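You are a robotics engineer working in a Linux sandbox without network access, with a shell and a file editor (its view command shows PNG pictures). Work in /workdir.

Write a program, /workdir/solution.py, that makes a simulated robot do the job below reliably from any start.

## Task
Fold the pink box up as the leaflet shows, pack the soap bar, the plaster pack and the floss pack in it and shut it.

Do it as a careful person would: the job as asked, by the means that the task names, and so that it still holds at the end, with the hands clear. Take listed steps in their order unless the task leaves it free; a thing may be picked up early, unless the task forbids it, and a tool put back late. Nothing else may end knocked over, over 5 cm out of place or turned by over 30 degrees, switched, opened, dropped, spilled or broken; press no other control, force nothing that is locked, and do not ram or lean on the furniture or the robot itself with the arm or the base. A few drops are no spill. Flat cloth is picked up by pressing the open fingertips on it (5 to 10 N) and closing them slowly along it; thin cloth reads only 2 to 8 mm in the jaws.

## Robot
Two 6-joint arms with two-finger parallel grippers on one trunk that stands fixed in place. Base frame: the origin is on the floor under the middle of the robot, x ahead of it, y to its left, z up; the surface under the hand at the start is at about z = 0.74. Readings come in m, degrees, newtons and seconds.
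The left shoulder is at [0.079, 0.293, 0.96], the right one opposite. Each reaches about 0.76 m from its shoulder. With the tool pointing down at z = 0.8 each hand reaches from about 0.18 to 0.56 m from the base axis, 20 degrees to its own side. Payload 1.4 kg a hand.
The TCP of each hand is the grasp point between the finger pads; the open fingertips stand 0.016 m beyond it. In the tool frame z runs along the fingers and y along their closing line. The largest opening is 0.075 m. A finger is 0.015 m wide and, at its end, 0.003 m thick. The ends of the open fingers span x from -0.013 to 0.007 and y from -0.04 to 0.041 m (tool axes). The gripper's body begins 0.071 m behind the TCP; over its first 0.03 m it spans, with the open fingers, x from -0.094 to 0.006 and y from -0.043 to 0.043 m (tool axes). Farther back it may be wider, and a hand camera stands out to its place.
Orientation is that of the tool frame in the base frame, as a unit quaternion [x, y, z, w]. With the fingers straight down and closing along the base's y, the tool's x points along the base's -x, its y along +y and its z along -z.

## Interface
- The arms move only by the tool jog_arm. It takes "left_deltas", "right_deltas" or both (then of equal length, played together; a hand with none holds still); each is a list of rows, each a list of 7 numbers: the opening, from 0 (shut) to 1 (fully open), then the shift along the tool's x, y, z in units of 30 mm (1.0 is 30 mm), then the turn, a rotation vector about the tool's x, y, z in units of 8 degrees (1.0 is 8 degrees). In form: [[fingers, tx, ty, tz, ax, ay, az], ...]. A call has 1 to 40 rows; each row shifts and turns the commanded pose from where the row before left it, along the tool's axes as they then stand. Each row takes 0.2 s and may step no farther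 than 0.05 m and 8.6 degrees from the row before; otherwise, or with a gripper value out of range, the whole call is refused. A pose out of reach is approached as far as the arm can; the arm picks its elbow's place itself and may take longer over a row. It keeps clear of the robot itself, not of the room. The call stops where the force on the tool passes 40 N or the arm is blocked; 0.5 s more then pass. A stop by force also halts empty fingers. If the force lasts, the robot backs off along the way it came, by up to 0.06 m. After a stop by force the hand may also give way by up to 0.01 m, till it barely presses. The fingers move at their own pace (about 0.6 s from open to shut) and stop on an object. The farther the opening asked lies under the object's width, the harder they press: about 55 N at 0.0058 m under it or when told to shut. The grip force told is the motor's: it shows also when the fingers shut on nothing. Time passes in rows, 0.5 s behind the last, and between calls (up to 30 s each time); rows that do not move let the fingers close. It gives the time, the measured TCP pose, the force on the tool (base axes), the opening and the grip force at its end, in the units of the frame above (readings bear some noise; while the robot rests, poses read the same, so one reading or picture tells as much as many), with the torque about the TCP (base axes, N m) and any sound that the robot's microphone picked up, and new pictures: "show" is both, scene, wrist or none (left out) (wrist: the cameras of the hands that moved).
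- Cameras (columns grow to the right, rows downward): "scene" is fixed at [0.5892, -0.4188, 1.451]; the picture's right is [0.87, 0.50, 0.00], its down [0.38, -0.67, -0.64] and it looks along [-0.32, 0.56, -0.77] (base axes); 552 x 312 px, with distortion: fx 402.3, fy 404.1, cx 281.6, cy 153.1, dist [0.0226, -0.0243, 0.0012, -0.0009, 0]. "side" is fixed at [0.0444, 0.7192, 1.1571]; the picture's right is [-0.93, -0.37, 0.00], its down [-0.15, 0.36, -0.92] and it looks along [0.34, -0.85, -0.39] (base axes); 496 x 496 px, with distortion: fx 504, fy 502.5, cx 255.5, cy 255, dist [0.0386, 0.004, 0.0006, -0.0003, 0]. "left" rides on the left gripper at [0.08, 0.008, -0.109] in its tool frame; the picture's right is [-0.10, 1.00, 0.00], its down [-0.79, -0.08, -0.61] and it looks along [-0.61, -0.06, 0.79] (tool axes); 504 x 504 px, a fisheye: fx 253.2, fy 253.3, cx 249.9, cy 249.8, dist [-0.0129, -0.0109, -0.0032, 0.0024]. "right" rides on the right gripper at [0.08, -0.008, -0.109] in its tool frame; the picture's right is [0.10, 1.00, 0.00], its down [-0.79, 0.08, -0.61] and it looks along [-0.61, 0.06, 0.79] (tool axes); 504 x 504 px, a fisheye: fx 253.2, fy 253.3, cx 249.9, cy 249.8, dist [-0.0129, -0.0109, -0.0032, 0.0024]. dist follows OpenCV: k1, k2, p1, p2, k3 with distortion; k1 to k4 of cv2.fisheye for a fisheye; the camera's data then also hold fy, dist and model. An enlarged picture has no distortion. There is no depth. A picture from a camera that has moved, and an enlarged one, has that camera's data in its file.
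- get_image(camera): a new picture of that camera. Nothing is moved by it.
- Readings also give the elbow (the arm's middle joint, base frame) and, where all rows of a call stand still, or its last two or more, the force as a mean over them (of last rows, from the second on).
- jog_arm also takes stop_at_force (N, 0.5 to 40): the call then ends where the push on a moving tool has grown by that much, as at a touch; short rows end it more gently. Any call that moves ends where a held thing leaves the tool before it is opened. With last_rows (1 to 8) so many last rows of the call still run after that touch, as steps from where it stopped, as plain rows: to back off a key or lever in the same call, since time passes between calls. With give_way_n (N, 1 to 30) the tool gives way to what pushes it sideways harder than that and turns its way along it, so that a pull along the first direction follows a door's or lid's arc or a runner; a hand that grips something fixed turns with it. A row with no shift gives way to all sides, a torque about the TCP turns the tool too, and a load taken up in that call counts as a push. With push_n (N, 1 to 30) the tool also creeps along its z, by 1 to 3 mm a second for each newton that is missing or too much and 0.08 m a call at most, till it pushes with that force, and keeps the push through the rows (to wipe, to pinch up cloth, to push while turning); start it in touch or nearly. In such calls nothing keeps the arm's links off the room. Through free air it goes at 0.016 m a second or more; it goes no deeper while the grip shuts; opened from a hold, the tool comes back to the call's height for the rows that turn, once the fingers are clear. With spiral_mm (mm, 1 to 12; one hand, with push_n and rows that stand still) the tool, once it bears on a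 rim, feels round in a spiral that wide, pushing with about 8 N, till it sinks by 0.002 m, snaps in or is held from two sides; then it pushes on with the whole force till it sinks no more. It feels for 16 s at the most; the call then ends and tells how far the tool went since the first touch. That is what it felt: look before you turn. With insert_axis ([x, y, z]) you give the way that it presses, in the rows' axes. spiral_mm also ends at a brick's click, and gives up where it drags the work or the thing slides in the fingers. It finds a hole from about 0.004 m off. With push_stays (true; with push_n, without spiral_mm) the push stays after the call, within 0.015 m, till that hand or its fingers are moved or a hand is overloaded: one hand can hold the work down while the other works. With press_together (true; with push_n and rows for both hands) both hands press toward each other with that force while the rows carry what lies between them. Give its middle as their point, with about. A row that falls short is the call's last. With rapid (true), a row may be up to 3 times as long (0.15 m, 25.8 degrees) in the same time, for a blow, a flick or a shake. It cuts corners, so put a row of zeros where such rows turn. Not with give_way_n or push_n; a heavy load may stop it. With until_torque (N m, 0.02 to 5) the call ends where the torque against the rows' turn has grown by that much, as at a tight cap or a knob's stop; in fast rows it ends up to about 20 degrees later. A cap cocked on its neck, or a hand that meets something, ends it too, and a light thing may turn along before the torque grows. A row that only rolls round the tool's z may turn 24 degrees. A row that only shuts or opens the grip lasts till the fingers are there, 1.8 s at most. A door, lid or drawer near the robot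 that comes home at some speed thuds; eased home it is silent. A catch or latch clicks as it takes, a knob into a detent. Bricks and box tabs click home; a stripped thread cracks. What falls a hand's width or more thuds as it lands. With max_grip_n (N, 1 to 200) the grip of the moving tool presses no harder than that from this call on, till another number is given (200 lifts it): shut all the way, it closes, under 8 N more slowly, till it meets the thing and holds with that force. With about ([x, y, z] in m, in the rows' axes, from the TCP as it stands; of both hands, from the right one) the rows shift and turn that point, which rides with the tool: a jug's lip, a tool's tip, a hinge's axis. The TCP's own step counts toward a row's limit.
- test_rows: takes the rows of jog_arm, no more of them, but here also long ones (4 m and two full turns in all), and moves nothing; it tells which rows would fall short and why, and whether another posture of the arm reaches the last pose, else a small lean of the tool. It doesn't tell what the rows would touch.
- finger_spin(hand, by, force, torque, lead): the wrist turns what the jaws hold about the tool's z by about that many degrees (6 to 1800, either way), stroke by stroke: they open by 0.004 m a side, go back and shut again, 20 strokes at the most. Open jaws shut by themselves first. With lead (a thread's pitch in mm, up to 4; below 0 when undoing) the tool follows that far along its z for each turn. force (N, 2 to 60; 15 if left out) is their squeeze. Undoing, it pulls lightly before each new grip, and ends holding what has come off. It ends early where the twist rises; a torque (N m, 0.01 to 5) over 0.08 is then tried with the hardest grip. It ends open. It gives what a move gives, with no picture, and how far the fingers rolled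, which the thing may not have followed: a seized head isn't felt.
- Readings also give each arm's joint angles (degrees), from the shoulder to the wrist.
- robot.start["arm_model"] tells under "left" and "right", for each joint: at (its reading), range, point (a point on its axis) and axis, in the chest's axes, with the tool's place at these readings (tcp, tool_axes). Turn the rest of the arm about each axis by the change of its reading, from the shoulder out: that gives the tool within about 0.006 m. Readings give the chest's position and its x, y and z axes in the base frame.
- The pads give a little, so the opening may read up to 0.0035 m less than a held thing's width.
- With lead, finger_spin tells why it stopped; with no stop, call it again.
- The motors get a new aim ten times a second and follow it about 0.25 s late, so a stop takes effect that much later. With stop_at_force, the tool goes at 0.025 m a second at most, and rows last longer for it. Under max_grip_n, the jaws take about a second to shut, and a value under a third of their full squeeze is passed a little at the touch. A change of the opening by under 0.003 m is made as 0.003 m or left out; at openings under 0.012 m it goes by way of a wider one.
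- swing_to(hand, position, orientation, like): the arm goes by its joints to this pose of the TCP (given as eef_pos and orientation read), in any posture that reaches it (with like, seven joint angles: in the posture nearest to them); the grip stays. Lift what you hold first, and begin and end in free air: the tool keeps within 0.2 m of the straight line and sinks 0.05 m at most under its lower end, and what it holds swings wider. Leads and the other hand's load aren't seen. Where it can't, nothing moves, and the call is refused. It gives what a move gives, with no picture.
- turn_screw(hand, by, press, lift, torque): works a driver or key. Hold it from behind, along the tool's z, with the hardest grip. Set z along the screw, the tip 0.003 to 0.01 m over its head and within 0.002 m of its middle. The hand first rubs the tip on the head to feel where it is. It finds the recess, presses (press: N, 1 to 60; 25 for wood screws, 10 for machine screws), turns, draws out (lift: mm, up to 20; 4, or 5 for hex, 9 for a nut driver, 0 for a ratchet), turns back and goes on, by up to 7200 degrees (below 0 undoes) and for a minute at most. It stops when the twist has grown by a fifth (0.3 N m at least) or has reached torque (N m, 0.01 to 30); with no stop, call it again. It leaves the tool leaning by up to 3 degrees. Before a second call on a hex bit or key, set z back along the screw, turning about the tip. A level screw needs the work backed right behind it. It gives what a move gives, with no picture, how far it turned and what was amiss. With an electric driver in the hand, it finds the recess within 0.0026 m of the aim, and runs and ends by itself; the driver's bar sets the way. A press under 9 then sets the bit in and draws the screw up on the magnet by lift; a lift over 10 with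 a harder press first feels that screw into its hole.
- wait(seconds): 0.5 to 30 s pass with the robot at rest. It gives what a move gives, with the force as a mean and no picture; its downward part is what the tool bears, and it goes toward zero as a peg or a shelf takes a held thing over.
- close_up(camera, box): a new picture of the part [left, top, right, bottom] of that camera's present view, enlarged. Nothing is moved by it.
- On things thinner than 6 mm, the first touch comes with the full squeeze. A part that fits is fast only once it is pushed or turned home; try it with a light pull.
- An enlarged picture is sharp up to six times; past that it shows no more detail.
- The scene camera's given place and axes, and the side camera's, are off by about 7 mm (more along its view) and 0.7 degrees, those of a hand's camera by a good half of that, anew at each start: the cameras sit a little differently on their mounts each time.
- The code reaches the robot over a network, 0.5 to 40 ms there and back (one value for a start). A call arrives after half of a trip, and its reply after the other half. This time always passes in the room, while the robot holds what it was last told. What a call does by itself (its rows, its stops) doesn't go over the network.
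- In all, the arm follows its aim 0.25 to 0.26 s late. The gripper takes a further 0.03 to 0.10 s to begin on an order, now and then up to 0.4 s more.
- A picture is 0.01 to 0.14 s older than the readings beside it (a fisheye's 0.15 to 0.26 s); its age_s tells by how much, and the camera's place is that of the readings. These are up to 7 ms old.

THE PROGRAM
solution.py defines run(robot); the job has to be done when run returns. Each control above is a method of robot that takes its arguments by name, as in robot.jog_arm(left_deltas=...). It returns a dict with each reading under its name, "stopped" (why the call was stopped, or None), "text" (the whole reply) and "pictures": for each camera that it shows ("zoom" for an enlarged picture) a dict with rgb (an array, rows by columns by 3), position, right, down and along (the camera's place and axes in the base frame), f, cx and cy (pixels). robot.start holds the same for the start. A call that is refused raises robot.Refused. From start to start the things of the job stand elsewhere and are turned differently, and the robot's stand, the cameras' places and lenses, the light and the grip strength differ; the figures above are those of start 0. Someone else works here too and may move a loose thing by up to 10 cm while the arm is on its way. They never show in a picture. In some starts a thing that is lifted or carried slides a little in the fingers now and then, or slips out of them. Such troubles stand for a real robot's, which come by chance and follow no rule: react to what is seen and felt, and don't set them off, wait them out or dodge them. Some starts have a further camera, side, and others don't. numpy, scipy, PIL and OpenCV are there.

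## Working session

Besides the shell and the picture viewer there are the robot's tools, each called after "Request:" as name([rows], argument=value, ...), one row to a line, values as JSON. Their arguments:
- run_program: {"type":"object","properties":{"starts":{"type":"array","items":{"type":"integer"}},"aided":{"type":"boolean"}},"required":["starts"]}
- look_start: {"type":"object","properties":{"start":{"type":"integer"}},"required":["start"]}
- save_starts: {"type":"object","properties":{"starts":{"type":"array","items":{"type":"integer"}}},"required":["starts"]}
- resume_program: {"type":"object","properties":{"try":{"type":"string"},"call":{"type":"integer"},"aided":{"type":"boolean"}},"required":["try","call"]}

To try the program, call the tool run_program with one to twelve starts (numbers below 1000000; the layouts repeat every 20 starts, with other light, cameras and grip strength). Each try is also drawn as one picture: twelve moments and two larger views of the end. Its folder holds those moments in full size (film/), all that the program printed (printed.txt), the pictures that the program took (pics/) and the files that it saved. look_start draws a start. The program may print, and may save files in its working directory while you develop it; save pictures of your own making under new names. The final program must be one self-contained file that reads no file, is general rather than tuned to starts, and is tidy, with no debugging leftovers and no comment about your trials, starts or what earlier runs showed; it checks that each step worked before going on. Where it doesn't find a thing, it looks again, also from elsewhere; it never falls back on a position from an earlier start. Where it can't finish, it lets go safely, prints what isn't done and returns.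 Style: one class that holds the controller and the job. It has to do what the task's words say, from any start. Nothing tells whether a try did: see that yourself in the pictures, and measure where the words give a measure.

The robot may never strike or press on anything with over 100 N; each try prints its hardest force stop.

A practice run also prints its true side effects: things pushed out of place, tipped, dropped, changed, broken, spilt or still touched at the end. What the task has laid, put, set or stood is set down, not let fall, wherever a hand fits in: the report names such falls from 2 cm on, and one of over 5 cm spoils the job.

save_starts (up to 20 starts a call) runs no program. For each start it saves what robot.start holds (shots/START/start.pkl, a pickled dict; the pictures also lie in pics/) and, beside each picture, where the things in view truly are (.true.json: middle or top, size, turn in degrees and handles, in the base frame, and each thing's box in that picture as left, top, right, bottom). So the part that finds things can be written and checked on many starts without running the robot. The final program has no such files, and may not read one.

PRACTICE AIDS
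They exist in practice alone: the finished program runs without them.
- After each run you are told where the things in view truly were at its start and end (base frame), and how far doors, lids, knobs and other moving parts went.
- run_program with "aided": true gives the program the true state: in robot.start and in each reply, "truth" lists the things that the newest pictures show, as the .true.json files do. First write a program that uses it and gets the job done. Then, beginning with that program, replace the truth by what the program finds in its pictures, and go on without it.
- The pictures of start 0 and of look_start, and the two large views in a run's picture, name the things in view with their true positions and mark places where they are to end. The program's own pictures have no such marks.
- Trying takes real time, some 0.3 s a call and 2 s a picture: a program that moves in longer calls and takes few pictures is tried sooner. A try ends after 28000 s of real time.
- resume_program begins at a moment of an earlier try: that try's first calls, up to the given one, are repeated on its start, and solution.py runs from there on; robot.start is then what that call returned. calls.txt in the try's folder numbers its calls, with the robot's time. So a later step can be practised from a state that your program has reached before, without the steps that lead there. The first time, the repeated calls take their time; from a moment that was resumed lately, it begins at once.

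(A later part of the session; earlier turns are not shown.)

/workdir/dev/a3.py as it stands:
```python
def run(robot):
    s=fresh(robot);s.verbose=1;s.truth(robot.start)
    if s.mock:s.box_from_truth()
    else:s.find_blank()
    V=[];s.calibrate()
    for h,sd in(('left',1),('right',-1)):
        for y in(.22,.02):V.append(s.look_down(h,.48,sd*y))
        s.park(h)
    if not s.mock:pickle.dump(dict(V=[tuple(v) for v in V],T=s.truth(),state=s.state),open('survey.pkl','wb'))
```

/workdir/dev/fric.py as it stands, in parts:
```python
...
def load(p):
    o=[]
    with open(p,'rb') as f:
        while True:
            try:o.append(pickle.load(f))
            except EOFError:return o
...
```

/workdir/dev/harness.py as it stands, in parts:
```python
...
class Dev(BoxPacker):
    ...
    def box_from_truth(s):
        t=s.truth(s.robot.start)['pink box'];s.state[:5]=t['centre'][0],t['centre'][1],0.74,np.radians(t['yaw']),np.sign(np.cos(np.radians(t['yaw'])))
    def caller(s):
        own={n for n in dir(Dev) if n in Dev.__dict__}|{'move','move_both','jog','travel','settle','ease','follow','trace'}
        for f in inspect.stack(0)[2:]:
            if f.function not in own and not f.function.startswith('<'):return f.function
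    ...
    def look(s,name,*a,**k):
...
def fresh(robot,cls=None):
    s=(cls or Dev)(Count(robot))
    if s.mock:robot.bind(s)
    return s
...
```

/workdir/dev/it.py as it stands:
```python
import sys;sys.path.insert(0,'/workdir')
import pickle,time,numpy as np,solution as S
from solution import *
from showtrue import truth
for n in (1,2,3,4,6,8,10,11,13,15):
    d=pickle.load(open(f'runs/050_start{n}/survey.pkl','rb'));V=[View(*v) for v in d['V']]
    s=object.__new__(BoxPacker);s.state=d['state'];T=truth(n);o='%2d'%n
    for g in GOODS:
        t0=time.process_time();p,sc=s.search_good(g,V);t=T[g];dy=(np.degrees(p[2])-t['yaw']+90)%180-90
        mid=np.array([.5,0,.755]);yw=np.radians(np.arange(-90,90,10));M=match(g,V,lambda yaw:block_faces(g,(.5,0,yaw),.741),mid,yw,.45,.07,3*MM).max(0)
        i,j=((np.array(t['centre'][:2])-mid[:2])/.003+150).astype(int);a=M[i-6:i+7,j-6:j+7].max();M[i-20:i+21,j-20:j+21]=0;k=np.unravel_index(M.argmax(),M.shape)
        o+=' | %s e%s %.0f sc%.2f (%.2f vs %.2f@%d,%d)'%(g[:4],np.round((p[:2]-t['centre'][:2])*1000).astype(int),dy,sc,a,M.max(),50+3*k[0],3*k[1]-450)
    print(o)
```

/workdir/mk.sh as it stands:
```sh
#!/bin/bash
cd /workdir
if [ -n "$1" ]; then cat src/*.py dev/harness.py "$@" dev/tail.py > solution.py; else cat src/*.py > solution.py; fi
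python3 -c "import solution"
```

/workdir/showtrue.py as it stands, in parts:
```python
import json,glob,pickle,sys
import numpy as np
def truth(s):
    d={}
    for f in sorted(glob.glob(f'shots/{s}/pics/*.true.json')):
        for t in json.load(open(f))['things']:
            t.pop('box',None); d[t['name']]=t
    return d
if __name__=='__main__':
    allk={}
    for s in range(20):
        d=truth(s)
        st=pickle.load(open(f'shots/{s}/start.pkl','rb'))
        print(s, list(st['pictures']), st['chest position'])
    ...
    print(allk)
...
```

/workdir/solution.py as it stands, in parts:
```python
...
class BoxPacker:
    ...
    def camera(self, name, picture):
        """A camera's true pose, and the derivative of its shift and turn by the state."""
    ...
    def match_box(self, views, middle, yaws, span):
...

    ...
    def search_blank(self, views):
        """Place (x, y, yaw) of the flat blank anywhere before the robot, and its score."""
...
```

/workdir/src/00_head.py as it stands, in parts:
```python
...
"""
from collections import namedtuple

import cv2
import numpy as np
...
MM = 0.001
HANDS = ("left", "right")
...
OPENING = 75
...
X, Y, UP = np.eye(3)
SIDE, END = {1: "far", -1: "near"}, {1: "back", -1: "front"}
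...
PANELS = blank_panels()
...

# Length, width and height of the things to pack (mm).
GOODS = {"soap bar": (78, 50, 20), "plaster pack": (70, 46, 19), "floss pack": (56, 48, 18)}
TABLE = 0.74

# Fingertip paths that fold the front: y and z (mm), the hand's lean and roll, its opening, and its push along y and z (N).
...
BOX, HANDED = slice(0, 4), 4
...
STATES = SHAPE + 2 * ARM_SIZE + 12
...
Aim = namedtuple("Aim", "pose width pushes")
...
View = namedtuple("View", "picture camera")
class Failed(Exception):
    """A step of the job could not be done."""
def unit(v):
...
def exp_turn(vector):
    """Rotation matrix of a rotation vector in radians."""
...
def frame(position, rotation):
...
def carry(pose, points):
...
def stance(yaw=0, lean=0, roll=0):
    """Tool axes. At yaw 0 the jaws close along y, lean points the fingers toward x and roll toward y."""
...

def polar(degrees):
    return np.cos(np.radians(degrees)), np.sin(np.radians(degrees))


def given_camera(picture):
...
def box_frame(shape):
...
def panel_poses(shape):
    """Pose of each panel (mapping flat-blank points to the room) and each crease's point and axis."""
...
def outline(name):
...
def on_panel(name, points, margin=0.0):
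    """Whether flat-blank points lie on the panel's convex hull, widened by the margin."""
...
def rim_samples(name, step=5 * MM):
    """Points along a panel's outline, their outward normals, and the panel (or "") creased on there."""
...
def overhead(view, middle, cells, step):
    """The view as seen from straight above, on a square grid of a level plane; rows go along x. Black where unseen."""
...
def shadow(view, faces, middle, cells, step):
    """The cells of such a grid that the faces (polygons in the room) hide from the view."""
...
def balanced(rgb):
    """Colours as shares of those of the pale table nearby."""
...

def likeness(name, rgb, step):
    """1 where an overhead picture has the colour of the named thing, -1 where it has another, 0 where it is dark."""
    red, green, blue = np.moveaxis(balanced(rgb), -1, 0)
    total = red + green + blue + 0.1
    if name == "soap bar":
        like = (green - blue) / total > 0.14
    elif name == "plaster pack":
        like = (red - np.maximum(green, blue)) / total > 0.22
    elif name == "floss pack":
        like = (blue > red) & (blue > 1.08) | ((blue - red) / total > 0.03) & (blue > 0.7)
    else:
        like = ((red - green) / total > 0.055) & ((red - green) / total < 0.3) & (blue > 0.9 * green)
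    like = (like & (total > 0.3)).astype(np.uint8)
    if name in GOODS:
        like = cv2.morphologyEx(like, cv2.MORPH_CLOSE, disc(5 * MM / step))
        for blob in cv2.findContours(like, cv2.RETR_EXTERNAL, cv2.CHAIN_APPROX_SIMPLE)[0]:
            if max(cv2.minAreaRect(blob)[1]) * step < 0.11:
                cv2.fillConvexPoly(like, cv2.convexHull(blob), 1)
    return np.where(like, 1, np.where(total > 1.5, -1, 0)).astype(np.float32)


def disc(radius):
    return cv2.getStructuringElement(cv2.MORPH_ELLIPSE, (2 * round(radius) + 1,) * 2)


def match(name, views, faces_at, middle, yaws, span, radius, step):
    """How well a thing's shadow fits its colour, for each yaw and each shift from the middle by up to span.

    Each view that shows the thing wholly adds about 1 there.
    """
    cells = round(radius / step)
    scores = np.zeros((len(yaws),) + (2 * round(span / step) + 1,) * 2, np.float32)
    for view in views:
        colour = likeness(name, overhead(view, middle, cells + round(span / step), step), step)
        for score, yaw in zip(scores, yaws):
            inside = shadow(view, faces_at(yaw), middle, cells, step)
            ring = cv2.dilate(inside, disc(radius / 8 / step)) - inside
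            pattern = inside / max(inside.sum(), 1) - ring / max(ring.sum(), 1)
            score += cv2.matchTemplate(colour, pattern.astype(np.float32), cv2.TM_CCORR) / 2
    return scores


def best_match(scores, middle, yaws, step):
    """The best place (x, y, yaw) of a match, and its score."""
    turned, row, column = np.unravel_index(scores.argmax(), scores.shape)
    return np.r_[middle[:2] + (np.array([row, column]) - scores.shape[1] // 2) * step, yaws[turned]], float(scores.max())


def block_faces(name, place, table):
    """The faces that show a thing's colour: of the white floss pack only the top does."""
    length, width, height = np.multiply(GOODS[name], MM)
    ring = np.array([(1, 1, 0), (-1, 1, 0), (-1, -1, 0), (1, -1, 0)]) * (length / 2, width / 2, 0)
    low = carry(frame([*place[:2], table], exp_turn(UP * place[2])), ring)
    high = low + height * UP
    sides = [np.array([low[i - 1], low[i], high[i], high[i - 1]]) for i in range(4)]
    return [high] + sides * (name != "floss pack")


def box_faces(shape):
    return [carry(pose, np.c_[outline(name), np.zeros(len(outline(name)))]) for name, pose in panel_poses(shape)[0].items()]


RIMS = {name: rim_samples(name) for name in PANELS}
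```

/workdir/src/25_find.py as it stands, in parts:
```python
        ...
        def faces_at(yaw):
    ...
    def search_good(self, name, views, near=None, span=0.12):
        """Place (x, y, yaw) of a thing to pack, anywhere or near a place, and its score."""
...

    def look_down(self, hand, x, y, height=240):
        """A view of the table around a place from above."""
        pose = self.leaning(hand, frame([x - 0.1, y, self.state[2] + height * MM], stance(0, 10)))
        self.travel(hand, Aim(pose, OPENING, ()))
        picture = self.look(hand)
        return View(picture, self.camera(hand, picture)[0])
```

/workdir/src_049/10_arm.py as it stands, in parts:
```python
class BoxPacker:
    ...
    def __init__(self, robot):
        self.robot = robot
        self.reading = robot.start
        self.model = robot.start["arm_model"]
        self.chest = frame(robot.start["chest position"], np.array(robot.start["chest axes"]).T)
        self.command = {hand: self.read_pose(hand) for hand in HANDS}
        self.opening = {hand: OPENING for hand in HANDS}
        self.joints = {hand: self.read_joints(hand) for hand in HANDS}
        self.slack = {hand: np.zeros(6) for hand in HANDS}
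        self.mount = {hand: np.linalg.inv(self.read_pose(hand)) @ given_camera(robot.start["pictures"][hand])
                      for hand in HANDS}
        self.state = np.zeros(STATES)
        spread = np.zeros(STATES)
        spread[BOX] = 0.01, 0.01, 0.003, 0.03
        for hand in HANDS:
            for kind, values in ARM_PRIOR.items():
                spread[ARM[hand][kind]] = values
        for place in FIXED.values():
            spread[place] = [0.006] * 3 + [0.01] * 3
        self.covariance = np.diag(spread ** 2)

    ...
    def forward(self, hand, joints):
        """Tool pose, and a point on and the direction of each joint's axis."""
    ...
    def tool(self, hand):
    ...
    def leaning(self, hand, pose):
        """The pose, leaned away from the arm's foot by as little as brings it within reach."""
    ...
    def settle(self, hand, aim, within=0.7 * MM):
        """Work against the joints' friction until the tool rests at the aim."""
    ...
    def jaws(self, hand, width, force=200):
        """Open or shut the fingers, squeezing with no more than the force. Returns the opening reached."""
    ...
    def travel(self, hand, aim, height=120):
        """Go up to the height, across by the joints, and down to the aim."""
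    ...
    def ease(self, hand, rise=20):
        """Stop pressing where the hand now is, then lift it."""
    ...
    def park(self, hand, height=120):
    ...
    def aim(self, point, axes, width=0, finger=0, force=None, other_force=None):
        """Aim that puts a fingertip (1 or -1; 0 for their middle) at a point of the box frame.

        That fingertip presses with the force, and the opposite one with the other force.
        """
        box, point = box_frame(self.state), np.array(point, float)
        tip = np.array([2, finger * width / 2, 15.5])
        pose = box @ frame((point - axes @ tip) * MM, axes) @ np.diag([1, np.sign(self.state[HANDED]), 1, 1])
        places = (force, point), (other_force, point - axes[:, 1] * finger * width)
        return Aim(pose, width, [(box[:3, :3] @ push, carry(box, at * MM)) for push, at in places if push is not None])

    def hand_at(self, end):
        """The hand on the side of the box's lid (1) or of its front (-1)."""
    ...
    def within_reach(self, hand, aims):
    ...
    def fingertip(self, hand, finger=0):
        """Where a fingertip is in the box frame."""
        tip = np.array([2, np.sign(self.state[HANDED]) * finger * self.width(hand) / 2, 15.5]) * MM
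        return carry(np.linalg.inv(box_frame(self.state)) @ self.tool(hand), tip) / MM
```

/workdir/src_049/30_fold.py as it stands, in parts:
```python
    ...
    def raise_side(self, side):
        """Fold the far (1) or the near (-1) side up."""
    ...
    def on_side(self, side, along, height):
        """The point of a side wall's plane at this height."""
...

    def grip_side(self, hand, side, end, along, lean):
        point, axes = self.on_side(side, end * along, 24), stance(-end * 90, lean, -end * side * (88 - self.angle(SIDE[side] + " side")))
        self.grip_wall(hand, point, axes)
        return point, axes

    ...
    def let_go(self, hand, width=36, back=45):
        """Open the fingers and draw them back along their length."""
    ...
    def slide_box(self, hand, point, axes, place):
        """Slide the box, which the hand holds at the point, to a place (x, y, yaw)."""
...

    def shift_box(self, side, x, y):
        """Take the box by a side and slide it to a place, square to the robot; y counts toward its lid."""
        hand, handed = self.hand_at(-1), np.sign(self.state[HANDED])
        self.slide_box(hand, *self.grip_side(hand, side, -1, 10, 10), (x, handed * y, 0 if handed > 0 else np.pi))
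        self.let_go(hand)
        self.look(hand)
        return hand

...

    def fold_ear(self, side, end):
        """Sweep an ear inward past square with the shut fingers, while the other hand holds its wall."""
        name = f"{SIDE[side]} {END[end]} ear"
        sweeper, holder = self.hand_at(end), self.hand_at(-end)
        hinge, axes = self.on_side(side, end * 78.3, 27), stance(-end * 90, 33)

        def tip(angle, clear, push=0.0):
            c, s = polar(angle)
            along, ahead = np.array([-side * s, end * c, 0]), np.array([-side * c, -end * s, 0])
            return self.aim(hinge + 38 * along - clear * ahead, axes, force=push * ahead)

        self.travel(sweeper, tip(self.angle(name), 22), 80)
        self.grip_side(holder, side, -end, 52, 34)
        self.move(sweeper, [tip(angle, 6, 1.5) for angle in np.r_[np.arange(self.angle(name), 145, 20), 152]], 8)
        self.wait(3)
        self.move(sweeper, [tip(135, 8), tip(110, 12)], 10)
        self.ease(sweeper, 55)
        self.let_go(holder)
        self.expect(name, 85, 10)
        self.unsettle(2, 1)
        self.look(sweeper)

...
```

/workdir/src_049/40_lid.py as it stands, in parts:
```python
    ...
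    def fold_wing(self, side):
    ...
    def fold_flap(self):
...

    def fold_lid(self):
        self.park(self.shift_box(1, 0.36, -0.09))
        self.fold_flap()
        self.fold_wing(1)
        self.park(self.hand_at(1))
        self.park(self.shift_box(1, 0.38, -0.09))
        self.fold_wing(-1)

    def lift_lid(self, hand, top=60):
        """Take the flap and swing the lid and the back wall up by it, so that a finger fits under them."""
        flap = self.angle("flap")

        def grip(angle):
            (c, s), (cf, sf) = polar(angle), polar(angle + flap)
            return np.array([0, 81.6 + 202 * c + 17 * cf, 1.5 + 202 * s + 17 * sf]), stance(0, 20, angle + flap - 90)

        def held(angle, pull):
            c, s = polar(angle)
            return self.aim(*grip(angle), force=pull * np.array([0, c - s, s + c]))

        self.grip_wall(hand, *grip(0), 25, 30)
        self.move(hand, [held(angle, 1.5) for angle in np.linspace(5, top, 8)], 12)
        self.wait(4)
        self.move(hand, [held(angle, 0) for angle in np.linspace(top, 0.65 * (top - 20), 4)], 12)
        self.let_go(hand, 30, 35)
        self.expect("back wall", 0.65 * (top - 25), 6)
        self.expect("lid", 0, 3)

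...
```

```bash
cd /workdir && python3 - <<'EOF'
p='src/00_head.py';s=open(p).read()
a=s.index('def likeness');b=s.index('def disc(')
s=s[:a]+'''def likeness(name, rgb, step):
    """1 where an overhead picture has the colour of the named thing, -1 where it shows what that stands on, else 0."""
    red, green, blue = np.moveaxis(balanced(rgb), -1, 0)
    total = red + green + blue + 0.1
    pink = ((red - green) / total > 0.055) & ((red - green) / total < 0.3) & (blue > 0.9 * green) & (total > 0.4)
    if name not in GOODS:
        return np.where(pink, 1, np.where(total > 1.5, -1, 0)).astype(np.float32)
    like = {"soap bar": (green - blue) / total > 0.14,
            "plaster pack": (red - np.maximum(green, blue)) / total > 0.22,
            "floss pack": (blue > red) & (blue > 1.08) | ((blue - red) / total > 0.03) & (blue > 0.7)}[name]
    like = cv2.morphologyEx((like & (total > 0.3)).astype(np.uint8), cv2.MORPH_CLOSE, disc(5 * MM / step))
    for blob in cv2.findContours(like, cv2.RETR_EXTERNAL, cv2.CHAIN_APPROX_SIMPLE)[0]:
        if max(cv2.minAreaRect(blob)[1]) * step < 0.11:
            cv2.fillConvexPoly(like, cv2.convexHull(blob), 1)
    pale = (np.abs(red - blue) / total < 0.05) & (total > 1.5)
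    return np.where(like, 1, np.where(pale | pink, -1, 0)).astype(np.float32)


'''+s[b:]
s=s.replace("disc(radius / 8 / step)","disc(max(2, 9 * MM / step))")
open(p,'w').write(s)
EOF
./mk.sh dev/a3.py; python3 dev/it.py | cut -c1-200
cat > dev/it5.py <<'EOF'
import sys;sys.path.insert(0,'/workdir')
import pickle,glob,time,numpy as np,solution as S
from solution import *
np.set_printoptions(precision=2,suppress=True,linewidth=200)
for run in sys.argv[1:]:
  o=[]
  for f in sorted(glob.glob(f'runs/{run}/look_*.pkl')):
    d=pickle.load(open(f,'rb'));s=object.__new__(BoxPacker);s.__dict__.update({k:d[k] for k in('covariance','joints','slack','model','chest','mount')});s.state=d['after']
    v=View(d['picture'],s.camera(d['name'],d['picture'])[0]);t0=time.process_time()
    M=s.match_box([v],s.state[:3],[s.state[3]],0.12)[0];c=M.shape[0]//2
    far=M.copy();far[c-5:c+6,c-5:c+6]=-1
    o.append('%s:%.2f/%.2f'%(f[-7:-4],M[c,c],far.max()))
  print(run,*o,'%.2fs'%(time.process_time()-t0))
EOF
python3 dev/it5.py 033_start9 041_start9 046_start9 047_start9 049_start9 050_start1
python3 - <<'EOF'
import sys;sys.path.insert(0,'/workdir')
import pickle,numpy as np
from solution import *
from showtrue import truth
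o=[]
for n in range(20):
    P=pickle.load(open(f'/workdir/shots/{n}/start.pkl','rb'))['pictures'];b=truth(n)['pink box']
    s=object.__new__(BoxPacker);s.state=np.zeros(STATES);s.state[2]=.74;s.state[4]=1
    p,sc=s.search_blank([View(P[k],given_camera(P[k])) for k in('scene','left','right')])
    o.append('%d:%s %.0f sc%.1f'%(n,np.round((p[:2]-b['centre'][:2])*1000).astype(int),np.degrees(p[2])-b['yaw'],sc))
print(*o,sep=' | ')
EOF
```

```text
 1 | soap e[-3  3] 0 sc3.53 (3.13 vs 0.55@686,-297) | plas e[-1  2] 2 sc3.14 (2.97 vs 1.29@497,201) | flos e[-4  2] -1 sc3.68 (3.55 vs 1.59@479,108)
 2 | soap e[ 6 -6] -1 sc3.56 (3.47 vs 0.57@503,-294) | plas e[ 1 -4] 4 sc3.03 (2.68 vs 1.20@509,39) | flos e[ 1 -6] -1 sc3.57 (3.53 vs 1.85@488,-51)
 3 | soap e[ 2 11] 0 sc3.58 (3.33 vs 0.58@503,207) | plas e[ 5 11] 4 sc3.28 (3.19 vs 1.19@506,150) | flos e[ 7 10] 1 sc3.53 (3.25 vs 1.10@500,174)
 4 | soap e[-7 -8] 87 sc1.90 (2.12 vs 0.62@350,-327) | plas e[5 6] 0 sc2.00 (2.22 vs 1.27@479,-432) | flos e[-4  8] -88 sc2.74 (2.89 vs 1.26@260,87)
 6 | soap e[-3 -1] 0 sc3.52 (3.17 vs 0.69@680,-303) | plas e[-6 -2] 4 sc3.11 (2.96 vs 1.30@497,180) | flos e[-8 -1] 1 sc3.63 (3.52 vs 1.60@452,105)
 8 | soap e[-10  12] 0 sc3.39 (2.81 vs 0.60@296,-279) | plas e[-5 10] 2 sc2.76 (3.02 vs 1.18@428,-381) | flos e[-4  9] 0 sc3.23 (3.07 vs 1.63@539,117)
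10 | soap e[ -1 -12] -1 sc3.54 (3.45 vs 0.64@443,435) | plas e[ -4 -13] -5 sc3.05 (3.19 vs 1.18@548,30) | flos e[ -9 -11] -1 sc3.61 (3.67 vs 1.86@527,-39)
11 | soap e[-1 -2] 1 sc2.60 (2.07 vs 0.55@329,-393) | plas e[-5 -1] 0 sc2.63 (2.77 vs 1.05@653,108) | flos e[-3 -1] 1 sc3.59 (3.10 vs 2.18@626,33)
13 | soap e[  8 -14] -2 sc2.52 (2.29 vs 0.69@542,441) | plas e[11 -9] 4 sc2.03 (2.17 vs 0.93@656,-12) | flos e[ 0 -9] 89 sc2.04 (2.37 vs 1.40@269,99)
15 | soap e[ 3 -4] -2 sc2.94 (2.58 vs 0.70@527,447) | plas e[ 2 -8] -3 sc1.75 (2.08 vs 1.11@650,84) | flos e[-3 -3] -1 sc3.58 (3.46 vs 1.48@263,93)
033_start9 004:0.68/0.59 006:0.62/0.51 008:0.50/0.47 010:0.52/0.50 012:0.76/0.56 015:0.79/0.59 017:0.75/0.57 019:0.66/0.56 021:0.67/0.59 023:0.75/0.54 026:0.57/0.42 037:0.70/0.56 041:0.65/0.55 046:0.68/0.55 055:0.64/0.51 057:0.45/0.35 070:0.57/0.46 074:0.49/0.43 079:0.57/0.45 093:0.66/0.59 105:0.67/0.51 117:0.61/0.48 129:0.74/0.53 131:0.54/0.43 144:0.60/0.43 146:0.54/0.41 159:0.59/0.42 0.03s
041_start9 228:0.76/0.47 231:0.49/0.39 244:0.56/0.48 248:0.49/0.46 253:0.56/0.52 0.03s
046_start9 240:0.52/0.47 243:0.53/0.47 256:0.53/0.45 261:0.23/0.17 271:0.40/0.30 274:0.49/0.38 285:0.51/0.46 290:0.46/0.49 305:0.55/0.60 315:0.57/0.52 318:0.53/0.39 330:0.59/0.52 335:0.44/0.39 350:0.75/0.68 360:0.54/0.48 417:0.78/0.61 0.03s
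047_start9 449:0.43/0.41 0.03s
049_start9 457:0.42/0.38 468:0.80/0.64 0.03s
050_start1 009:0.63/0.55 011:0.54/0.47 013:0.45/0.43 015:0.48/0.47 017:0.71/0.51 020:0.72/0.49 022:0.71/0.53 024:0.61/0.56 026:0.60/0.51 028:0.70/0.49 031:0.60/0.50 033:0.67/0.54 036:0.64/0.56 038:0.66/0.52 0.03s
0:[ 2 -6] 2 sc2.0 | 1:[ 4 -4] 1 sc2.3 | 2:[-4 11] 0 sc1.9 | 3:[7 0] 3 sc1.6 | 4:[-13  -8] 0 sc2.2 | 5:[-1  7] -1 sc2.0 | 6:[8 3] -1 sc1.8 | 7:[12 -6] -3 sc1.5 | 8:[4 1] 1 sc2.0 | 9:[-1 -6] -2 sc1.8 | 10:[ 0 15] -2 sc1.6 | 11:[-3  5] 0 sc1.7 | 12:[ 0 -3] 2 sc1.8 | 13:[ 4 -5] -1 sc1.8 | 14:[-2  3] 1 sc2.4 | 15:[-7 -1] -2 sc1.9 | 16:[ -3 -11] -4 sc2.0 | 17:[ -2 -20] 0 sc1.9 | 18:[-8 18] 0 sc1.7 | 19:[-3  1] -1 sc1.8
```

```bash
cd /workdir && python3 - <<'EOF'
p='src/00_head.py';s=open(p).read()
a=s.index('def likeness');b=s.index('def best_match(')
s=s[:a]+'''def disc(radius):
    return cv2.getStructuringElement(cv2.MORPH_ELLIPSE, (2 * round(radius) + 1,) * 2)


def likeness(name, rgb, step):
    """Two layers of an overhead picture: how much it looks like the named thing, and like what that stands on."""
    red, green, blue = np.moveaxis(balanced(rgb), -1, 0)
    total = red + green + blue + 0.1
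    pink = ((red - green) / total > 0.055) & ((red - green) / total < 0.3) & (blue > 0.9 * green) & (total > 0.4)
    like, ground = pink, total > 1.5
    if name in GOODS:
        like = {"soap bar": (green - blue) / total > 0.14,
                "plaster pack": (red - np.maximum(green, blue)) / total > 0.22,
                "floss pack": (blue > red) & (blue > 1.08) | ((blue - red) / total > 0.03) & (blue > 0.7)}[name]
        like = cv2.morphologyEx((like & (total > 0.3)).astype(np.uint8), cv2.MORPH_CLOSE, disc(5 * MM / step))
        for blob in cv2.findContours(like, cv2.RETR_EXTERNAL, cv2.CHAIN_APPROX_SIMPLE)[0]:
            if max(cv2.minAreaRect(blob)[1]) * step < 0.11:
                cv2.fillConvexPoly(like, cv2.convexHull(blob), 1)
        ground = pink | ground & (np.abs(red - blue) / total < 0.12)
    return np.dstack([np.where(like, 1, -1.0 * (total > 1.5)), np.where(like, -1, ground)]).astype(np.float32)


def match(name, views, faces_at, middle, yaws, span, radius, step):
    """How well a thing's shadow fits its colour, for each yaw and each shift from the middle by up to span.

    Each view that shows the thing wholly adds about 1 there.
    """
    cells = round(radius / step)
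    scores = np.zeros((len(yaws),) + (2 * round(span / step) + 1,) * 2, np.float32)
    for view in views:
        layers = likeness(name, overhead(view, middle, cells + round(span / step), step), step)
        for score, yaw in zip(scores, yaws):
            inside = shadow(view, faces_at(yaw), middle, cells, step)
            ring = cv2.dilate(inside, disc(9 * MM / step)) - inside
            pattern = np.dstack([part / max(part.sum(), 1) / 2 for part in (inside, ring)])
            score += cv2.matchTemplate(layers, pattern.astype(np.float32), cv2.TM_CCORR)
    return scores


'''+s[b:]
open(p,'w').write(s)
EOF
./mk.sh dev/a3.py; time python3 dev/it.py | cut -c1-200
```

```text
 1 | soap e[-3  2] -3 sc3.37 (3.10 vs 0.49@626,138) | plas e[-3  2] 2 sc3.14 (2.97 vs 0.67@326,-381) | flos e[-4  2] -1 sc3.68 (3.55 vs 1.59@479,108)
 2 | soap e[ 6 -6] 1 sc3.52 (3.43 vs 0.49@647,-147) | plas e[ 2 -6] 4 sc3.07 (2.70 vs 0.51@644,-147) | flos e[ 1 -6] -1 sc3.57 (3.53 vs 1.85@488,-51)
 3 | soap e[ 3 10] -1 sc3.49 (3.33 vs 0.51@620,138) | plas e[ 6 10] 5 sc3.32 (3.22 vs 0.68@341,-378) | flos e[ 7 10] 1 sc3.53 (3.25 vs 1.17@398,-411)
 4 | soap e[2 6] 2 sc2.70 (2.36 vs 0.48@623,-144) | plas e[4 6] 0 sc2.11 (2.33 vs 0.92@482,-432) | flos e[-4  8] -88 sc2.74 (2.89 vs 1.35@536,-450)
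 6 | soap e[-4 -2] -1 sc3.38 (3.15 vs 0.47@185,21) | plas e[-6 -2] 4 sc3.15 (3.03 vs 0.79@320,-375) | flos e[-8 -1] 1 sc3.63 (3.52 vs 1.63@452,105)
 8 | soap e[-10  11] -1 sc3.37 (3.17 vs 0.44@533,-339) | plas e[-5 12] 2 sc2.86 (3.16 vs 0.98@431,-372) | flos e[-4  9] 0 sc3.23 (3.07 vs 1.65@539,120)
10 | soap e[ -1 -13] -2 sc3.44 (3.47 vs 0.47@542,-21) | plas e[ -3 -13] -5 sc3.12 (3.27 vs 0.47@638,-144) | flos e[ -9 -11] -1 sc3.61 (3.67 vs 1.94@527,-39)
11 | soap e[ 0 -1] 0 sc2.60 (2.24 vs 0.47@620,-144) | plas e[-5 -1] 0 sc2.71 (2.85 vs 0.48@617,-141) | flos e[-3 -1] 1 sc3.59 (3.10 vs 2.20@626,33)
13 | soap e[ 10 -14] -1 sc2.48 (2.46 vs 0.58@635,135) | plas e[  8 -10] -1 sc2.17 (2.31 vs 0.50@275,387) | flos e[ 0 -9] 89 sc2.04 (2.37 vs 1.40@269,99)
15 | soap e[ 4 -5] 1 sc2.89 (2.88 vs 0.55@626,-141) | plas e[ 2 -8] -3 sc1.85 (2.23 vs 0.46@272,387) | flos e[-3 -3] -1 sc3.58 (3.45 vs 1.48@263,93)
real	1m3.347s
user	1m3.200s
sys	0m0.580s
```

```bash
cd /workdir && python3 - <<'EOF'
p='src/00_head.py';s=open(p).read()
s=s.replace('''from collections import namedtuple
''','''from collections import namedtuple
from itertools import product
''')
s=s.replace('''# Length, width and height of the things to pack (mm).
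GOODS = {"soap bar": (78, 50, 20), "plaster pack": (70, 46, 19), "floss pack": (56, 48, 18)}
TABLE = 0.74
''','''# Length, width and height of the things to pack, and their places in the box (mm).
GOODS = {"soap bar": (78, 50, 20), "plaster pack": (70, 46, 19), "floss pack": (56, 48, 18)}
SLOTS = {"soap bar": (0, 41), "plaster pack": (-31, -26), "floss pack": (38, -25)}
TABLE = 0.74
TIP = np.array([2, 0, 15.5])

# Where the box best stands for a stage of the work (m; y counts toward its lid), the rectangles that have to be free
# of things then, and the points that have to be over the table and at least so far (m) from the robot.
Stage = namedtuple("Stage", "x y footprint outposts")
TRAY, FLAT_FRONT, FLAT_WING = [(-90, -90), (92, 325)], [(-90, -188), (92, 0)], [(0, 136), (123, 277)]
NEAR_WALL = [((-95, -80), 0.2), ((-95, 80), 0.2)]
STAGES = {
    "far side": Stage(0.365, -0.03, [TRAY, FLAT_FRONT, FLAT_WING, [(0, -138), (150, 134)]], NEAR_WALL),
    "near side": Stage(0.365, -0.03, [TRAY, FLAT_FRONT, FLAT_WING], NEAR_WALL + [((-139, -55), 0.205)]),
    "far wing": Stage(0.36, -0.09, [TRAY, FLAT_WING, [(0, 205), (145, 250)]], NEAR_WALL),
    "near wing": Stage(0.38, -0.09, [TRAY], NEAR_WALL + [((-127, 228), 0.25)]),
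    "packing": Stage(0.36, -0.04, [TRAY, [(0, -90), (120, 250)]], NEAR_WALL),
}
''')
s=s.replace('''def polar(degrees):''','''def outside(points, low, high):
    """How far the nearest of the points lies outside a block; below 0 if one lies in it."""
    return np.maximum(np.subtract(low, points), np.subtract(points, high)).max(-1).min()


def polar(degrees):''')
s=s.replace('''RIMS = {name: rim_samples(name) for name in PANELS}
''','''def panel_grid(name):
    corners = outline(name)
    spans = [np.linspace(low, high, 2 + round((high - low) / 0.012)) for low, high in zip(corners.min(0), corners.max(0))]
    grid = np.array(list(product(*spans, [0.0])))
    return grid[on_panel(name, grid, 0.1 * MM)]


RIMS = {name: rim_samples(name) for name in PANELS}
GRIDS = {name: np.vstack([panel_grid(name), RIMS[name][0]]) for name in PANELS}
''')
open(p,'w').write(s)

p='src/10_arm.py';s=open(p).read()
s=s.replace('''        self.state = np.zeros(STATES)
        spread''','''        self.adrift, self.clicks = set(), 0
        self.goods, self.packed = {}, {}
        self.table_edge, self.row_end = None, None
        self.state = np.zeros(STATES)
        spread''')
s=s.replace("tip = np.array([2, finger * width / 2, 15.5])","tip = TIP + finger * width / 2 * Y")
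s=s.replace("tip = np.array([2, np.sign(self.state[HANDED]) * finger * self.width(hand) / 2, 15.5]) * MM","tip = (TIP + np.sign(self.state[HANDED]) * finger * self.width(hand) / 2 * Y) * MM")
open(p,'w').write(s)

p='src/25_find.py';s=open(p).read()
a=s.index('    def look_down')
s=s[:a]+'''    def look_down(self, hand, x, y):
        """A view of the table around a place from above."""
        pose = self.leaning(hand, frame([x - 0.1, y, self.state[2] + 0.24], stance(0, 10)))
        self.travel(hand, Aim(pose, OPENING, ()), 200)
        picture = self.look(hand)
        return View(picture, self.camera(hand, picture)[0])

    def find_goods(self, names):
        """Look the table over with both hands' cameras for these things."""
        for x, spots in ((0.48, (0.22, 0.02)), (0.56, (0.32, 0.12)), (0.4, (0.32, 0.1))):
            views = []
            for hand, side in zip(HANDS, (1, -1)):
                views += [self.look_down(hand, x, side * y) for y in spots]
                self.park(hand, 200)
            found = {name: self.search_good(name, views) for name in names}
            self.goods.update({name: place for name, (place, score) in found.items() if score > 1.3})
            names = [name for name, (_, score) in found.items() if score <= 1.3]
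            if not names:
                return
        raise Failed(f"the {names[0]} is not in sight")

    def find_table_edge(self):
        """The table's near edge is the last dark line across the picture before the box."""
        picture = self.look("scene")
        middle, cells, step = np.array([0.3, 0, self.state[2]]), 200, 2 * MM
        rgb = balanced(overhead(View(picture, self.camera("scene", picture)[0]), middle, cells, step))
        pale, light = np.abs(rgb - 1).max(-1) < 0.15, rgb.mean(-1)
        drop = pale[4:-2] & pale[6:] & (light[:-6] < 0.85 * light[4:-2]) & (light[:-6] > 0)
        places = middle[0] + (np.arange(len(drop)) - cells) * step
        lines = places[(drop.sum(1) > 50) & (places < self.state[0] - 0.08)]
        self.table_edge = lines.max() if len(lines) else self.state[0] - 0.13

    def survey(self):
        self.find_table_edge()
        self.find_goods(list(GOODS))
        self.row_end = max(self.top_of(name)[:, 0].max() for name in GOODS)

    # ---------------------------------------------------------------- making room

    def top_of(self, name, place=None):
        """Points on the top of a thing to pack, where it lies or at another place."""
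        x, y, yaw = self.goods[name] if place is None else place
        shares = np.linspace(-0.5, 0.5, 5)
        points = np.array(list(product(shares, shares, [1]))) * GOODS[name] * MM
        return carry(frame([x, y, self.state[2]], exp_turn(UP * yaw)), points)

    def obstacles(self, but):
        """Points on the box and on the things to pack, but for one."""
        poses = panel_poses(self.state)[0]
        return np.vstack([carry(poses[name], GRIDS[name]) for name in PANELS if name != "base"]
                         + [self.top_of(name, place) for name, place in {**self.goods, **self.packed}.items() if name != but])

    @staticmethod
    def leeway(aim, points):
        """How far (mm) the points stay from the hand."""
        local, half = carry(np.linalg.inv(aim.pose), points) / MM, aim.width / 2
        blocks = [(-18, 7, half + 5, -1, 16), (-33, 7, half + 8, -18, -1), (-48, 7, half + 14, -30, -18), (-62, 7, half + 19, -42, -30),
                  (-94, 7, max(half + 24, 43), -86, -42), (-75, -13, 31, -190, -86), (-15, 104, 21, -135, -103)]
        return min(outside(local, (x0, -y, z0), (x1, y, z1)) for x0, x1, y, z0, z1 in blocks)

    def over_good(self, place, yaw, lean, height, width, force=None):
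        """Aim that puts the fingertips at a height over a place on the table."""
        axes, point = stance(np.degrees(yaw), lean), np.r_[place[:2], self.state[2] + height * MM]
        return Aim(frame(point - axes @ TIP * MM, axes), width, () if force is None else [(force, point)])

    def foot(self, hand):
        return self.forward(hand, self.joints[hand])[1][0][:2]

    def hands_for(self, place):
        return sorted(HANDS, key=lambda hand: np.linalg.norm(place[:2] - self.foot(hand)))

    def sight(self, hand, name):
        """Look at a thing from close by. Returns whether it lies where it was thought to."""
        known = self.goods[name]
        place, score = self.search_good(name, [self.view(hand)], known)
        if score < 0.65:
            self.park(hand, 200)
            self.find_goods([name])
            return False
        place[2] = known[2] + (place[2] - known[2] + np.pi / 2) % np.pi - np.pi / 2
        self.goods[name] = place
        return np.linalg.norm(place[:2] - known[:2]) < 12 * MM and abs(place[2] - known[2]) < 0.2

    def drag_path(self, hand, name, target):
        """Aims that slide a thing to the target with two fingertips on its top."""
        start = self.goods[name]
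        way, out = target - start, start[:2] - self.foot(hand)
        push, path = 2.5 * np.r_[way[:2], 0] / max(np.linalg.norm(way[:2]), 0.03) - 7 * UP, []
        for share in np.linspace(0, 1, 6):
            yaw = np.arctan2(out[1], out[0]) + (share - 0.2) * way[2]
            aims = (self.over_good(start + share * way, yaw, lean, GOODS[name][2], 28, push if share else -7 * UP) for lean in range(20, 50, 4))
            path.append(next((aim for aim in aims if self.within_reach(hand, [aim, self.drawn_back(aim, -10)])), None))
            if path[-1] is None:
                raise Failed(f"the {name} is out of reach")
        return path

    @staticmethod
    def drawn_back(aim, back, up=0):
        pose = frame(up * MM * UP, np.eye(3)) @ aim.pose @ frame(-back * MM * UP, np.eye(3))
        return Aim(pose, aim.width, ())

    def drag(self, name, target):
        """Slide a thing to the target (x, y, yaw); it is left alone if it is found to lie elsewhere than was thought."""
        hand = self.hands_for(self.goods[name])[0]
        self.travel(hand, self.drawn_back(self.drag_path(hand, name, target)[0], 45, 10)._replace(width=OPENING))
        if self.sight(hand, name):
            path = self.drag_path(hand, name, target)
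            self.move(hand, [self.drawn_back(path[0], 0, 10)], 15)
            self.settle(hand, self.drawn_back(path[0], 0, 10), 1.5 * MM)
            self.move(hand, [self.drawn_back(path[0], 0)] + path, 8)
            self.goods[name] = np.r_[carry(self.tool(hand), TIP * MM)[:2], target[2]]
            self.ease(hand, 12)
            self.move(hand, [self.drawn_back(Aim(self.tool(hand), OPENING, ()), 30, 15)])
            self.sight(hand, name)
        return hand

    def standing_at(self, site):
        """The box's x, y and yaw in the room for a site, whose y counts toward the lid and whose yaw brings the lid nearer."""
        x, y, yaw = site
        return np.array([x, y, yaw] if self.state[HANDED] > 0 else [x, -y, np.pi - yaw])

    def room_at(self, place, stage, points):
        """How far (mm) the points are from the box's footprint at a place, and how much too near the robot it is."""
        box = box_frame([place[0], place[1], 0, place[2], self.state[HANDED]])
        local = carry(np.linalg.inv(box), points)[:, :2] / MM
        short = max(max(least, self.table_edge) - carry(box, np.r_[point, 0] * MM)[0] for point, least in stage.outposts)
        return min(outside(local, *corners) for corners in stage.footprint), max(short / MM, 0)

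    def spare(self, name):
        """How far a thing can go back toward the end of the row."""
        spare = self.row_end - self.top_of(name)[:, 0].max()
        return spare if spare > 15 * MM else 0

    def make_room(self, name, side):
        """Slide the box by a side to where a stage of the work has room, and first push back what lies in the way."""
        stage = STAGES[name]
        lined_up = np.vstack([self.top_of(good) + self.spare(good) * X for good in self.goods] + [np.full((1, 3), 9.0)])

        def cost(place):
            room, short = self.room_at(place, stage, lined_up)
            miss = place - self.standing_at((stage.x, stage.y, 0))
            miss[2] = (miss[2] + np.pi) % (2 * np.pi) - np.pi
            return np.square([*(miss / (0.02, 0.025, 0.09)), max(14 - room, 0) / 4, short / 2]).sum()

        sites = product(stage.x + np.arange(-0.05, 0.061, 0.005), stage.y + np.arange(-0.03, 0.031, 0.015), np.radians(np.arange(-8, 11, 2)))
        best = min(map(self.standing_at, sites), key=cost)
        for good in list(self.goods):
            for _ in range(3):
                room = self.room_at(best, stage, self.top_of(good))[0]
                if room < 8 and self.spare(good):
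                    self.park(self.drag(good, self.goods[good] + min(self.spare(good), (25 - room) * MM) * X))
        for _ in range(2):
            if cost(self.state[[0, 1, 3]]) > cost(best) + 3:
                self.shift_box(side, best)

    # ---------------------------------------------------------------- folding
'''
open(p,'w').write(s)

p='src/30_fold.py';s=open(p).read()
a=s.index('    def shift_box');b=s.index('    def fold_ear(')
s=s[:a]+'''    def shift_box(self, side, place):
        """Take the box by a side and slide it to a place."""
        hand = self.hand_at(-1)
        self.slide_box(hand, *self.grip_side(hand, side, -1, 10, 10, 29), place)
        self.let_go(hand)
        self.look(hand)

    def fold_sides(self):
        first = 1 if self.state[0] < 0.36 else -1
        self.raise_side(first)
        self.make_room(SIDE[-first] + " side", first)
        self.raise_side(-first)

'''+s[b:]
s=s.replace('''    def grip_side(self, hand, side, end, along, lean):
        point, axes = self.on_side(side, end * along, 24)''','''    def grip_side(self, hand, side, end, along, lean, height=24):
        point, axes = self.on_side(side, end * along, height)''')
open(p,'w').write(s)

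p='src/40_lid.py';s=open(p).read()
a=s.index('    def fold_lid');b=s.index('    def lift_lid')
s=s[:a]+'''    def fold_lid(self):
        for stage in ("far wing", "near wing"):
            self.park(self.hand_at(1))
            self.make_room(stage, 1)
            self.park(self.hand_at(-1))
            if stage == "far wing":
                self.fold_flap()
            self.fold_wing(1 if stage == "far wing" else -1)

'''+s[b:]
open(p,'w').write(s)
EOF
cat > src/45_pack.py <<'EOF'

    # ---------------------------------------------------------------- packing

    def in_slot(self, name, lean, height, width=0, force=None):
        return self.aim((*SLOTS[name], height), stance(0, lean), width, force=force)

    def plan_grasp(self, name, place, obstacles, margin):
        """A hand, yaw and lean with which the thing can be taken across its width at this place and set in the box."""
        for lean, hand, half_turns in product((20, 25, 15, 30), self.hands_for(place), (0, 1)):
            yaw = place[2] + half_turns * np.pi
            out = np.r_[unit(place[:2] - self.foot(hand)), 0] * margin * MM
            aims = [self.over_good(place + out, yaw, lean, height, GOODS[name][1] + 18) for height in (4, 72)]
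            if (self.within_reach(hand, aims + [self.in_slot(name, lean, height) for height in (7, 72)])
                    and min(self.leeway(aim, obstacles) for aim in aims) > 2 + margin / 2):
                return hand, yaw, lean
        return None

    def handy_place(self, name, obstacles):
        """The nearest place to which a thing can be slid so that a hand can take it."""
        start = self.goods[name]
        moves = np.array(list(product(np.arange(-150, 46, 15) * MM, np.arange(-120, 121, 30) * MM, np.radians([0, 20, -20, 40, -40]))))
        for move in sorted(moves, key=lambda move: np.linalg.norm(move * (1, 1, 0.08))):
            tops = [self.top_of(name, start + share * move) for share in (0.4, 0.7, 1)]
            nearest = [np.linalg.norm(top[:, None, :2] - obstacles[obstacles[:, 2] < top[0, 2] + 0.02, :2], axis=-1).min() for top in tops]
            if (min(nearest) > 12 * MM and tops[-1][:, 0].max() < self.row_end + 5 * MM
                    and self.plan_grasp(name, start + move, obstacles, 10)):
                return start + move
        raise Failed(f"there is no place at which the {name} could be taken")

    def go_over(self, hand, aim):
        """Bring one hand over the things to pack, with the other out of the way."""
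        self.park(HANDS[hand == "left"], 200)
        self.travel(hand, aim, 200)

    def grasp(self, name):
        """Take a thing between the fingers. Returns the hand, its yaw and its lean."""
        obstacles = self.obstacles(name)
        for _ in range(8):
            plan = self.plan_grasp(name, self.goods[name], obstacles, 0)
            if plan is None:
                self.drag(name, self.handy_place(name, obstacles))
                continue
            hand, yaw, lean = plan
            yaw -= self.goods[name][2]
            self.go_over(hand, self.over_good(self.goods[name], self.goods[name][2] + yaw, lean, 72, OPENING))
            if not self.sight(hand, name):
                continue
            place, width = self.goods[name], GOODS[name][1]
            above, down = (self.over_good(place, place[2] + yaw, lean, height, width + 18) for height in (30, 4))
            if not self.within_reach(hand, [above, down]):
                continue
            self.move(hand, [above], 20)
            self.settle(hand, above, 1.5 * MM)
            self.move(hand, [down], 8)
            self.settle(hand, down, 1.5 * MM)
            if abs(self.jaws(hand, 0, 10) - width) < 10:
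                return hand, place[2] + yaw, lean
            self.jaws(hand, width + 18)
            self.ease(hand, 60)
        raise Failed(f"the {name} cannot be taken")

    def put_in(self, name, hand, yaw, lean):
        """Carry the held thing over the far side, and set it down in the box. Returns whether it stayed in the fingers."""
        place, width = self.goods[name], self.width(hand)
        over = self.in_slot(name, lean, 72)
        beside = np.array([place[0], over.pose[1, 3]])
        lifted = [self.over_good(spot, yaw, lean, 72, 0) for spot in (place, beside)]
        path = [aim._replace(pose=self.leaning(hand, aim.pose)) for aim in lifted] + [over]
        if self.move(hand, path, 20) and self.width(hand) > width - 6:
            self.look(hand)
            over = self.in_slot(name, lean, 35)
            if self.move(hand, [self.in_slot(name, lean, 66), over], 12):
                self.settle(hand, over, 1.5 * MM)
                self.move(hand, [self.in_slot(name, lean, 7, force=-1.5 * UP)], 6)
        held = self.width(hand) > width - 6
        self.jaws(hand, width + 8)
        self.move(hand, [self.drawn_back(Aim(self.tool(hand), width + 8, ()), 0, up) for up in (3, 75)], 15)
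        return held

    def is_packed(self, name):
        rim = carry(np.linalg.inv(box_frame(self.state)), self.top_of(name)) / MM
        return np.abs(rim[:, 0]).max() < 78 and -68 < rim[:, 1].min() and rim[:, 1].max() < 78

    def pack_good(self, name):
        for _ in range(4):
            hand, yaw, lean = self.grasp(name)
            held = self.put_in(name, hand, yaw, lean)
            self.goods[name] = np.r_[carry(self.tool(hand), TIP * MM)[:2], self.state[3]]
            self.move(hand, [Aim(self.leaning(hand, self.drawn_back(Aim(self.tool(hand), 0, ()), 0, 15).pose), OPENING, ())])
            self.sight(hand, name)
            if held and self.is_packed(name):
                self.packed[name] = self.goods.pop(name)
                return
        raise Failed(f"the {name} does not stay in the box")

    def pack(self):
        for name in sorted(self.goods, key=lambda name: abs(self.goods[name][1] - self.state[1])):
            self.pack_good(name)
EOF
cat > dev/m.py <<'EOF'
def run(robot):
    s=fresh(robot);s.box_from_truth();T=robot.T
    s.goods={g:np.r_[T[g]['centre'][:2],np.radians(T[g]['yaw'])] for g in GOODS};s.row_end=max(s.top_of(g)[:,0].max() for g in GOODS)
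    s.table_edge=round((T['soap bar']['centre'][0]-.35)*20)/20
    def sight(h,n):
        T[n]['centre'][:2]=s.goods[n][:2];T[n]['yaw']=np.degrees(s.goods[n][2]);return True
    s.sight=sight
    for nm in('shift_box','drag'):
        def w(*a,f=getattr(s,nm),nm=nm):
            print('   ',nm,a[0],np.round(a[1]*[1000,1000,57.3]),'from',np.round((s.goods[a[0]] if nm=='drag' else s.state[[0,1,3]])*[1000,1000,57.3]));return f(*a)
        setattr(s,nm,w)
    f0=s.folded;s.folded=lambda n,p:f0(n,p)+[0,0,20]
    wd=s.width;s.width=lambda h:max(wd(h),50) if s.caller() in('grasp','put_in','jaws') and s.packing else max(wd(h),1)
    s.packing=False
    def step(f,*a):
        try:f(*a)
        except Failed as e:print('   FAILED',f.__name__,robot.tag,e)
    step(s.calibrate);step(s.fold_sides);step(s.fold_ears)
    s.wait=lambda t:setattr(s,'clicks',2)
    step(s.fold_front);step(s.fold_lid);s.park(s.hand_at(1));step(s.make_room,'packing',1);step(s.raise_back);s.packing=True;step(s.pack);s.packing=False
    for h in HANDS:s.park(h,200)
    step(s.shut)
EOF
./mk.sh dev/m.py && time python3 mock.py - 0 1 2 3 4
```

```text
start 0
    drag soap bar [506. 173.  87.] from [489. 173.  87.]
    shift_box 1 [355. -30.   4.] from [306. -26.   0.]
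    shift_box 1 [335. -90.   4.] from [355. -30.   4.]
    shift_box 1 [360. -75.  -4.] from [335. -90.   4.]
    shift_box 1 [340. -25.   0.] from [360. -75.  -4.]
   FAILED pack grasp the plaster pack cannot be taken
  mock time 569
start 1
    drag floss pack [ 504. -157.  -81.] from [ 444. -157.  -81.]
    shift_box 1 [345.  30. 178.] from [300.  32. 161.]
    shift_box 1 [340.  90. 174.] from [345.  30. 178.]
    shift_box 1 [340.  60. 188.] from [340.  90. 174.]
    shift_box 1 [325.  40. 176.] from [340.  60. 188.]
   FAILED pack grasp the plaster pack cannot be taken
  mock time 574
start 2
    drag floss pack [ 505. -121.  -79.] from [ 489. -121.  -79.]
    shift_box 1 [365. -30.   0.] from [ 304. -175.    6.]
    shift_box 1 [345. -90.   2.] from [365. -30.  -0.]
    shift_box 1 [370. -90.  -2.] from [345. -90.   2.]
    shift_box 1 [340. -40.   0.] from [370. -90.  -2.]
   FAILED pack grasp the floss pack cannot be taken
  mock time 585
start 3
    drag floss pack [ 495. -157. -116.] from [ 430. -157. -116.]
    shift_box 1 [345. -30.   2.] from [285.  48.  -9.]
    shift_box 1 [335. -90.   4.] from [345. -30.   2.]
    drag plaster pack [502. -45. -83.] from [475. -45. -83.]
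    shift_box 1 [375. -60.   0.] from [335. -90.   4.]
    shift_box 1 [340. -40.   0.] from [375. -60.   0.]
   FAILED pack grasp the plaster pack cannot be taken
  mock time 585
start 4
   FAILED fold_sides jaws the right arm cannot reach [ 0.4 -0.1  0.8]/workdir/solution.py:1130: RuntimeWarning: divide by zero encountered in scalar divide
  return np.array([side * (86.5 + (height - 1.5) * c / s), along, height])
/workdir/solution.py:632: RuntimeWarning: invalid value encountered in matmul
  pose = box @ frame((point - axes @ tip) * MM, axes) @ np.diag([1, np.sign(self.state[HANDED]), 1, 1])
/workdir/solution.py:153: RuntimeWarning: invalid value encountered in matmul
  return np.asarray(points, float) @ pose[:3, :3].T + pose[:3, 3]
/workdir/solution.py:595: RuntimeWarning: invalid value encountered in matmul
  return self.leaning(hand, frame(UP * rise, np.eye(3)) @ pose)
numpy/linalg/_linalg.py:2431: RuntimeWarning: invalid value encountered in det
  r = _umath_linalg.det(a, signature=signature)
Traceback (most recent call last):
  File "/workdir/mock.py", line 101, in <module>
    m=Mock(int(a),'-' not in sys.argv);print('start',a);S.run(m);m.report();print('  mock time %.0f'%m.t)
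                                                        ~~~~~^^^
  File "/workdir/solution.py", line 1608, in run
    try: _run(robot)
         ~~~~^^^^^^^
  File "/workdir/solution.py", line 1599, in run
    step(s.calibrate);step(s.fold_sides);step(s.fold_ears)
                                         ~~~~^^^^^^^^^^^^^
  File "/workdir/solution.py", line 1597, in step
    try:f(*a)
        ~^^^^
  File "/workdir/solution.py", line 1205, in fold_ears
    self.fold_ear(side, end)
    ~~~~~~~~~~~~~^^^^^^^^^^^
  File "/workdir/solution.py", line 1191, in fold_ear
    self.travel(sweeper, tip(self.angle(name), 22), 80)
    ~~~~~~~~~~~^^^^^^^^^^^^^^^^^^^^^^^^^^^^^^^^^^^^^^^^
  File "/workdir/solution.py", line 599, in travel
    start, end = self.raised(hand, self.tool(hand), height), self.raised(hand, aim.pose, height)
                                                             ~~~~~~~~~~~^^^^^^^^^^^^^^^^^^^^^^^^
  File "/workdir/solution.py", line 595, in raised
    return self.leaning(hand, frame(UP * rise, np.eye(3)) @ pose)
           ~~~~~~~~~~~~^^^^^^^^^^^^^^^^^^^^^^^^^^^^^^^^^^^^^^^^^^
  File "/workdir/solution.py", line 500, in leaning
    if self.reach(hand, leaned) is not None:
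       ~~~~~~~~~~^^^^^^^^^^^^^^
  File "/workdir/solution.py", line 492, in reach
    joints = self.as_read(hand, pose, [side * bearing, 0.6, 1.6, 0.6, 1.6, side * twist])[1]
             ~~~~~~~~~~~~^^^^^^^^^^^^^^^^^^^^^^^^^^^^^^^^^^^^^^^^^^^^^^^^^^^^^^^^^^^^^^^^
  File "/workdir/solution.py", line 469, in as_read
    joints = self.inverse(hand, aim, joints)
  File "/workdir/solution.py", line 416, in inverse
    miss = np.r_[pose[:3, 3] - now[:3, 3], log_turn(pose[:3, :3] @ now[:3, :3].T)]
                                           ~~~~~~~~^^^^^^^^^^^^^^^^^^^^^^^^^^^^^^
  File "/workdir/solution.py", line 135, in log_turn
    return Rotation.from_matrix(matrix).as_rotvec()
           ~~~~~~~~~~~~~~~~~~~~^^^^^^^^
  File "scipy/spatial/transform/_rotation.pyx", line 1159, in scipy.spatial.transform._rotation.Rotation.from_matrix
numpy.linalg.LinAlgError: SVD did not converge

real	0m31.498s
user	0m31.593s
sys	0m0.051s
```

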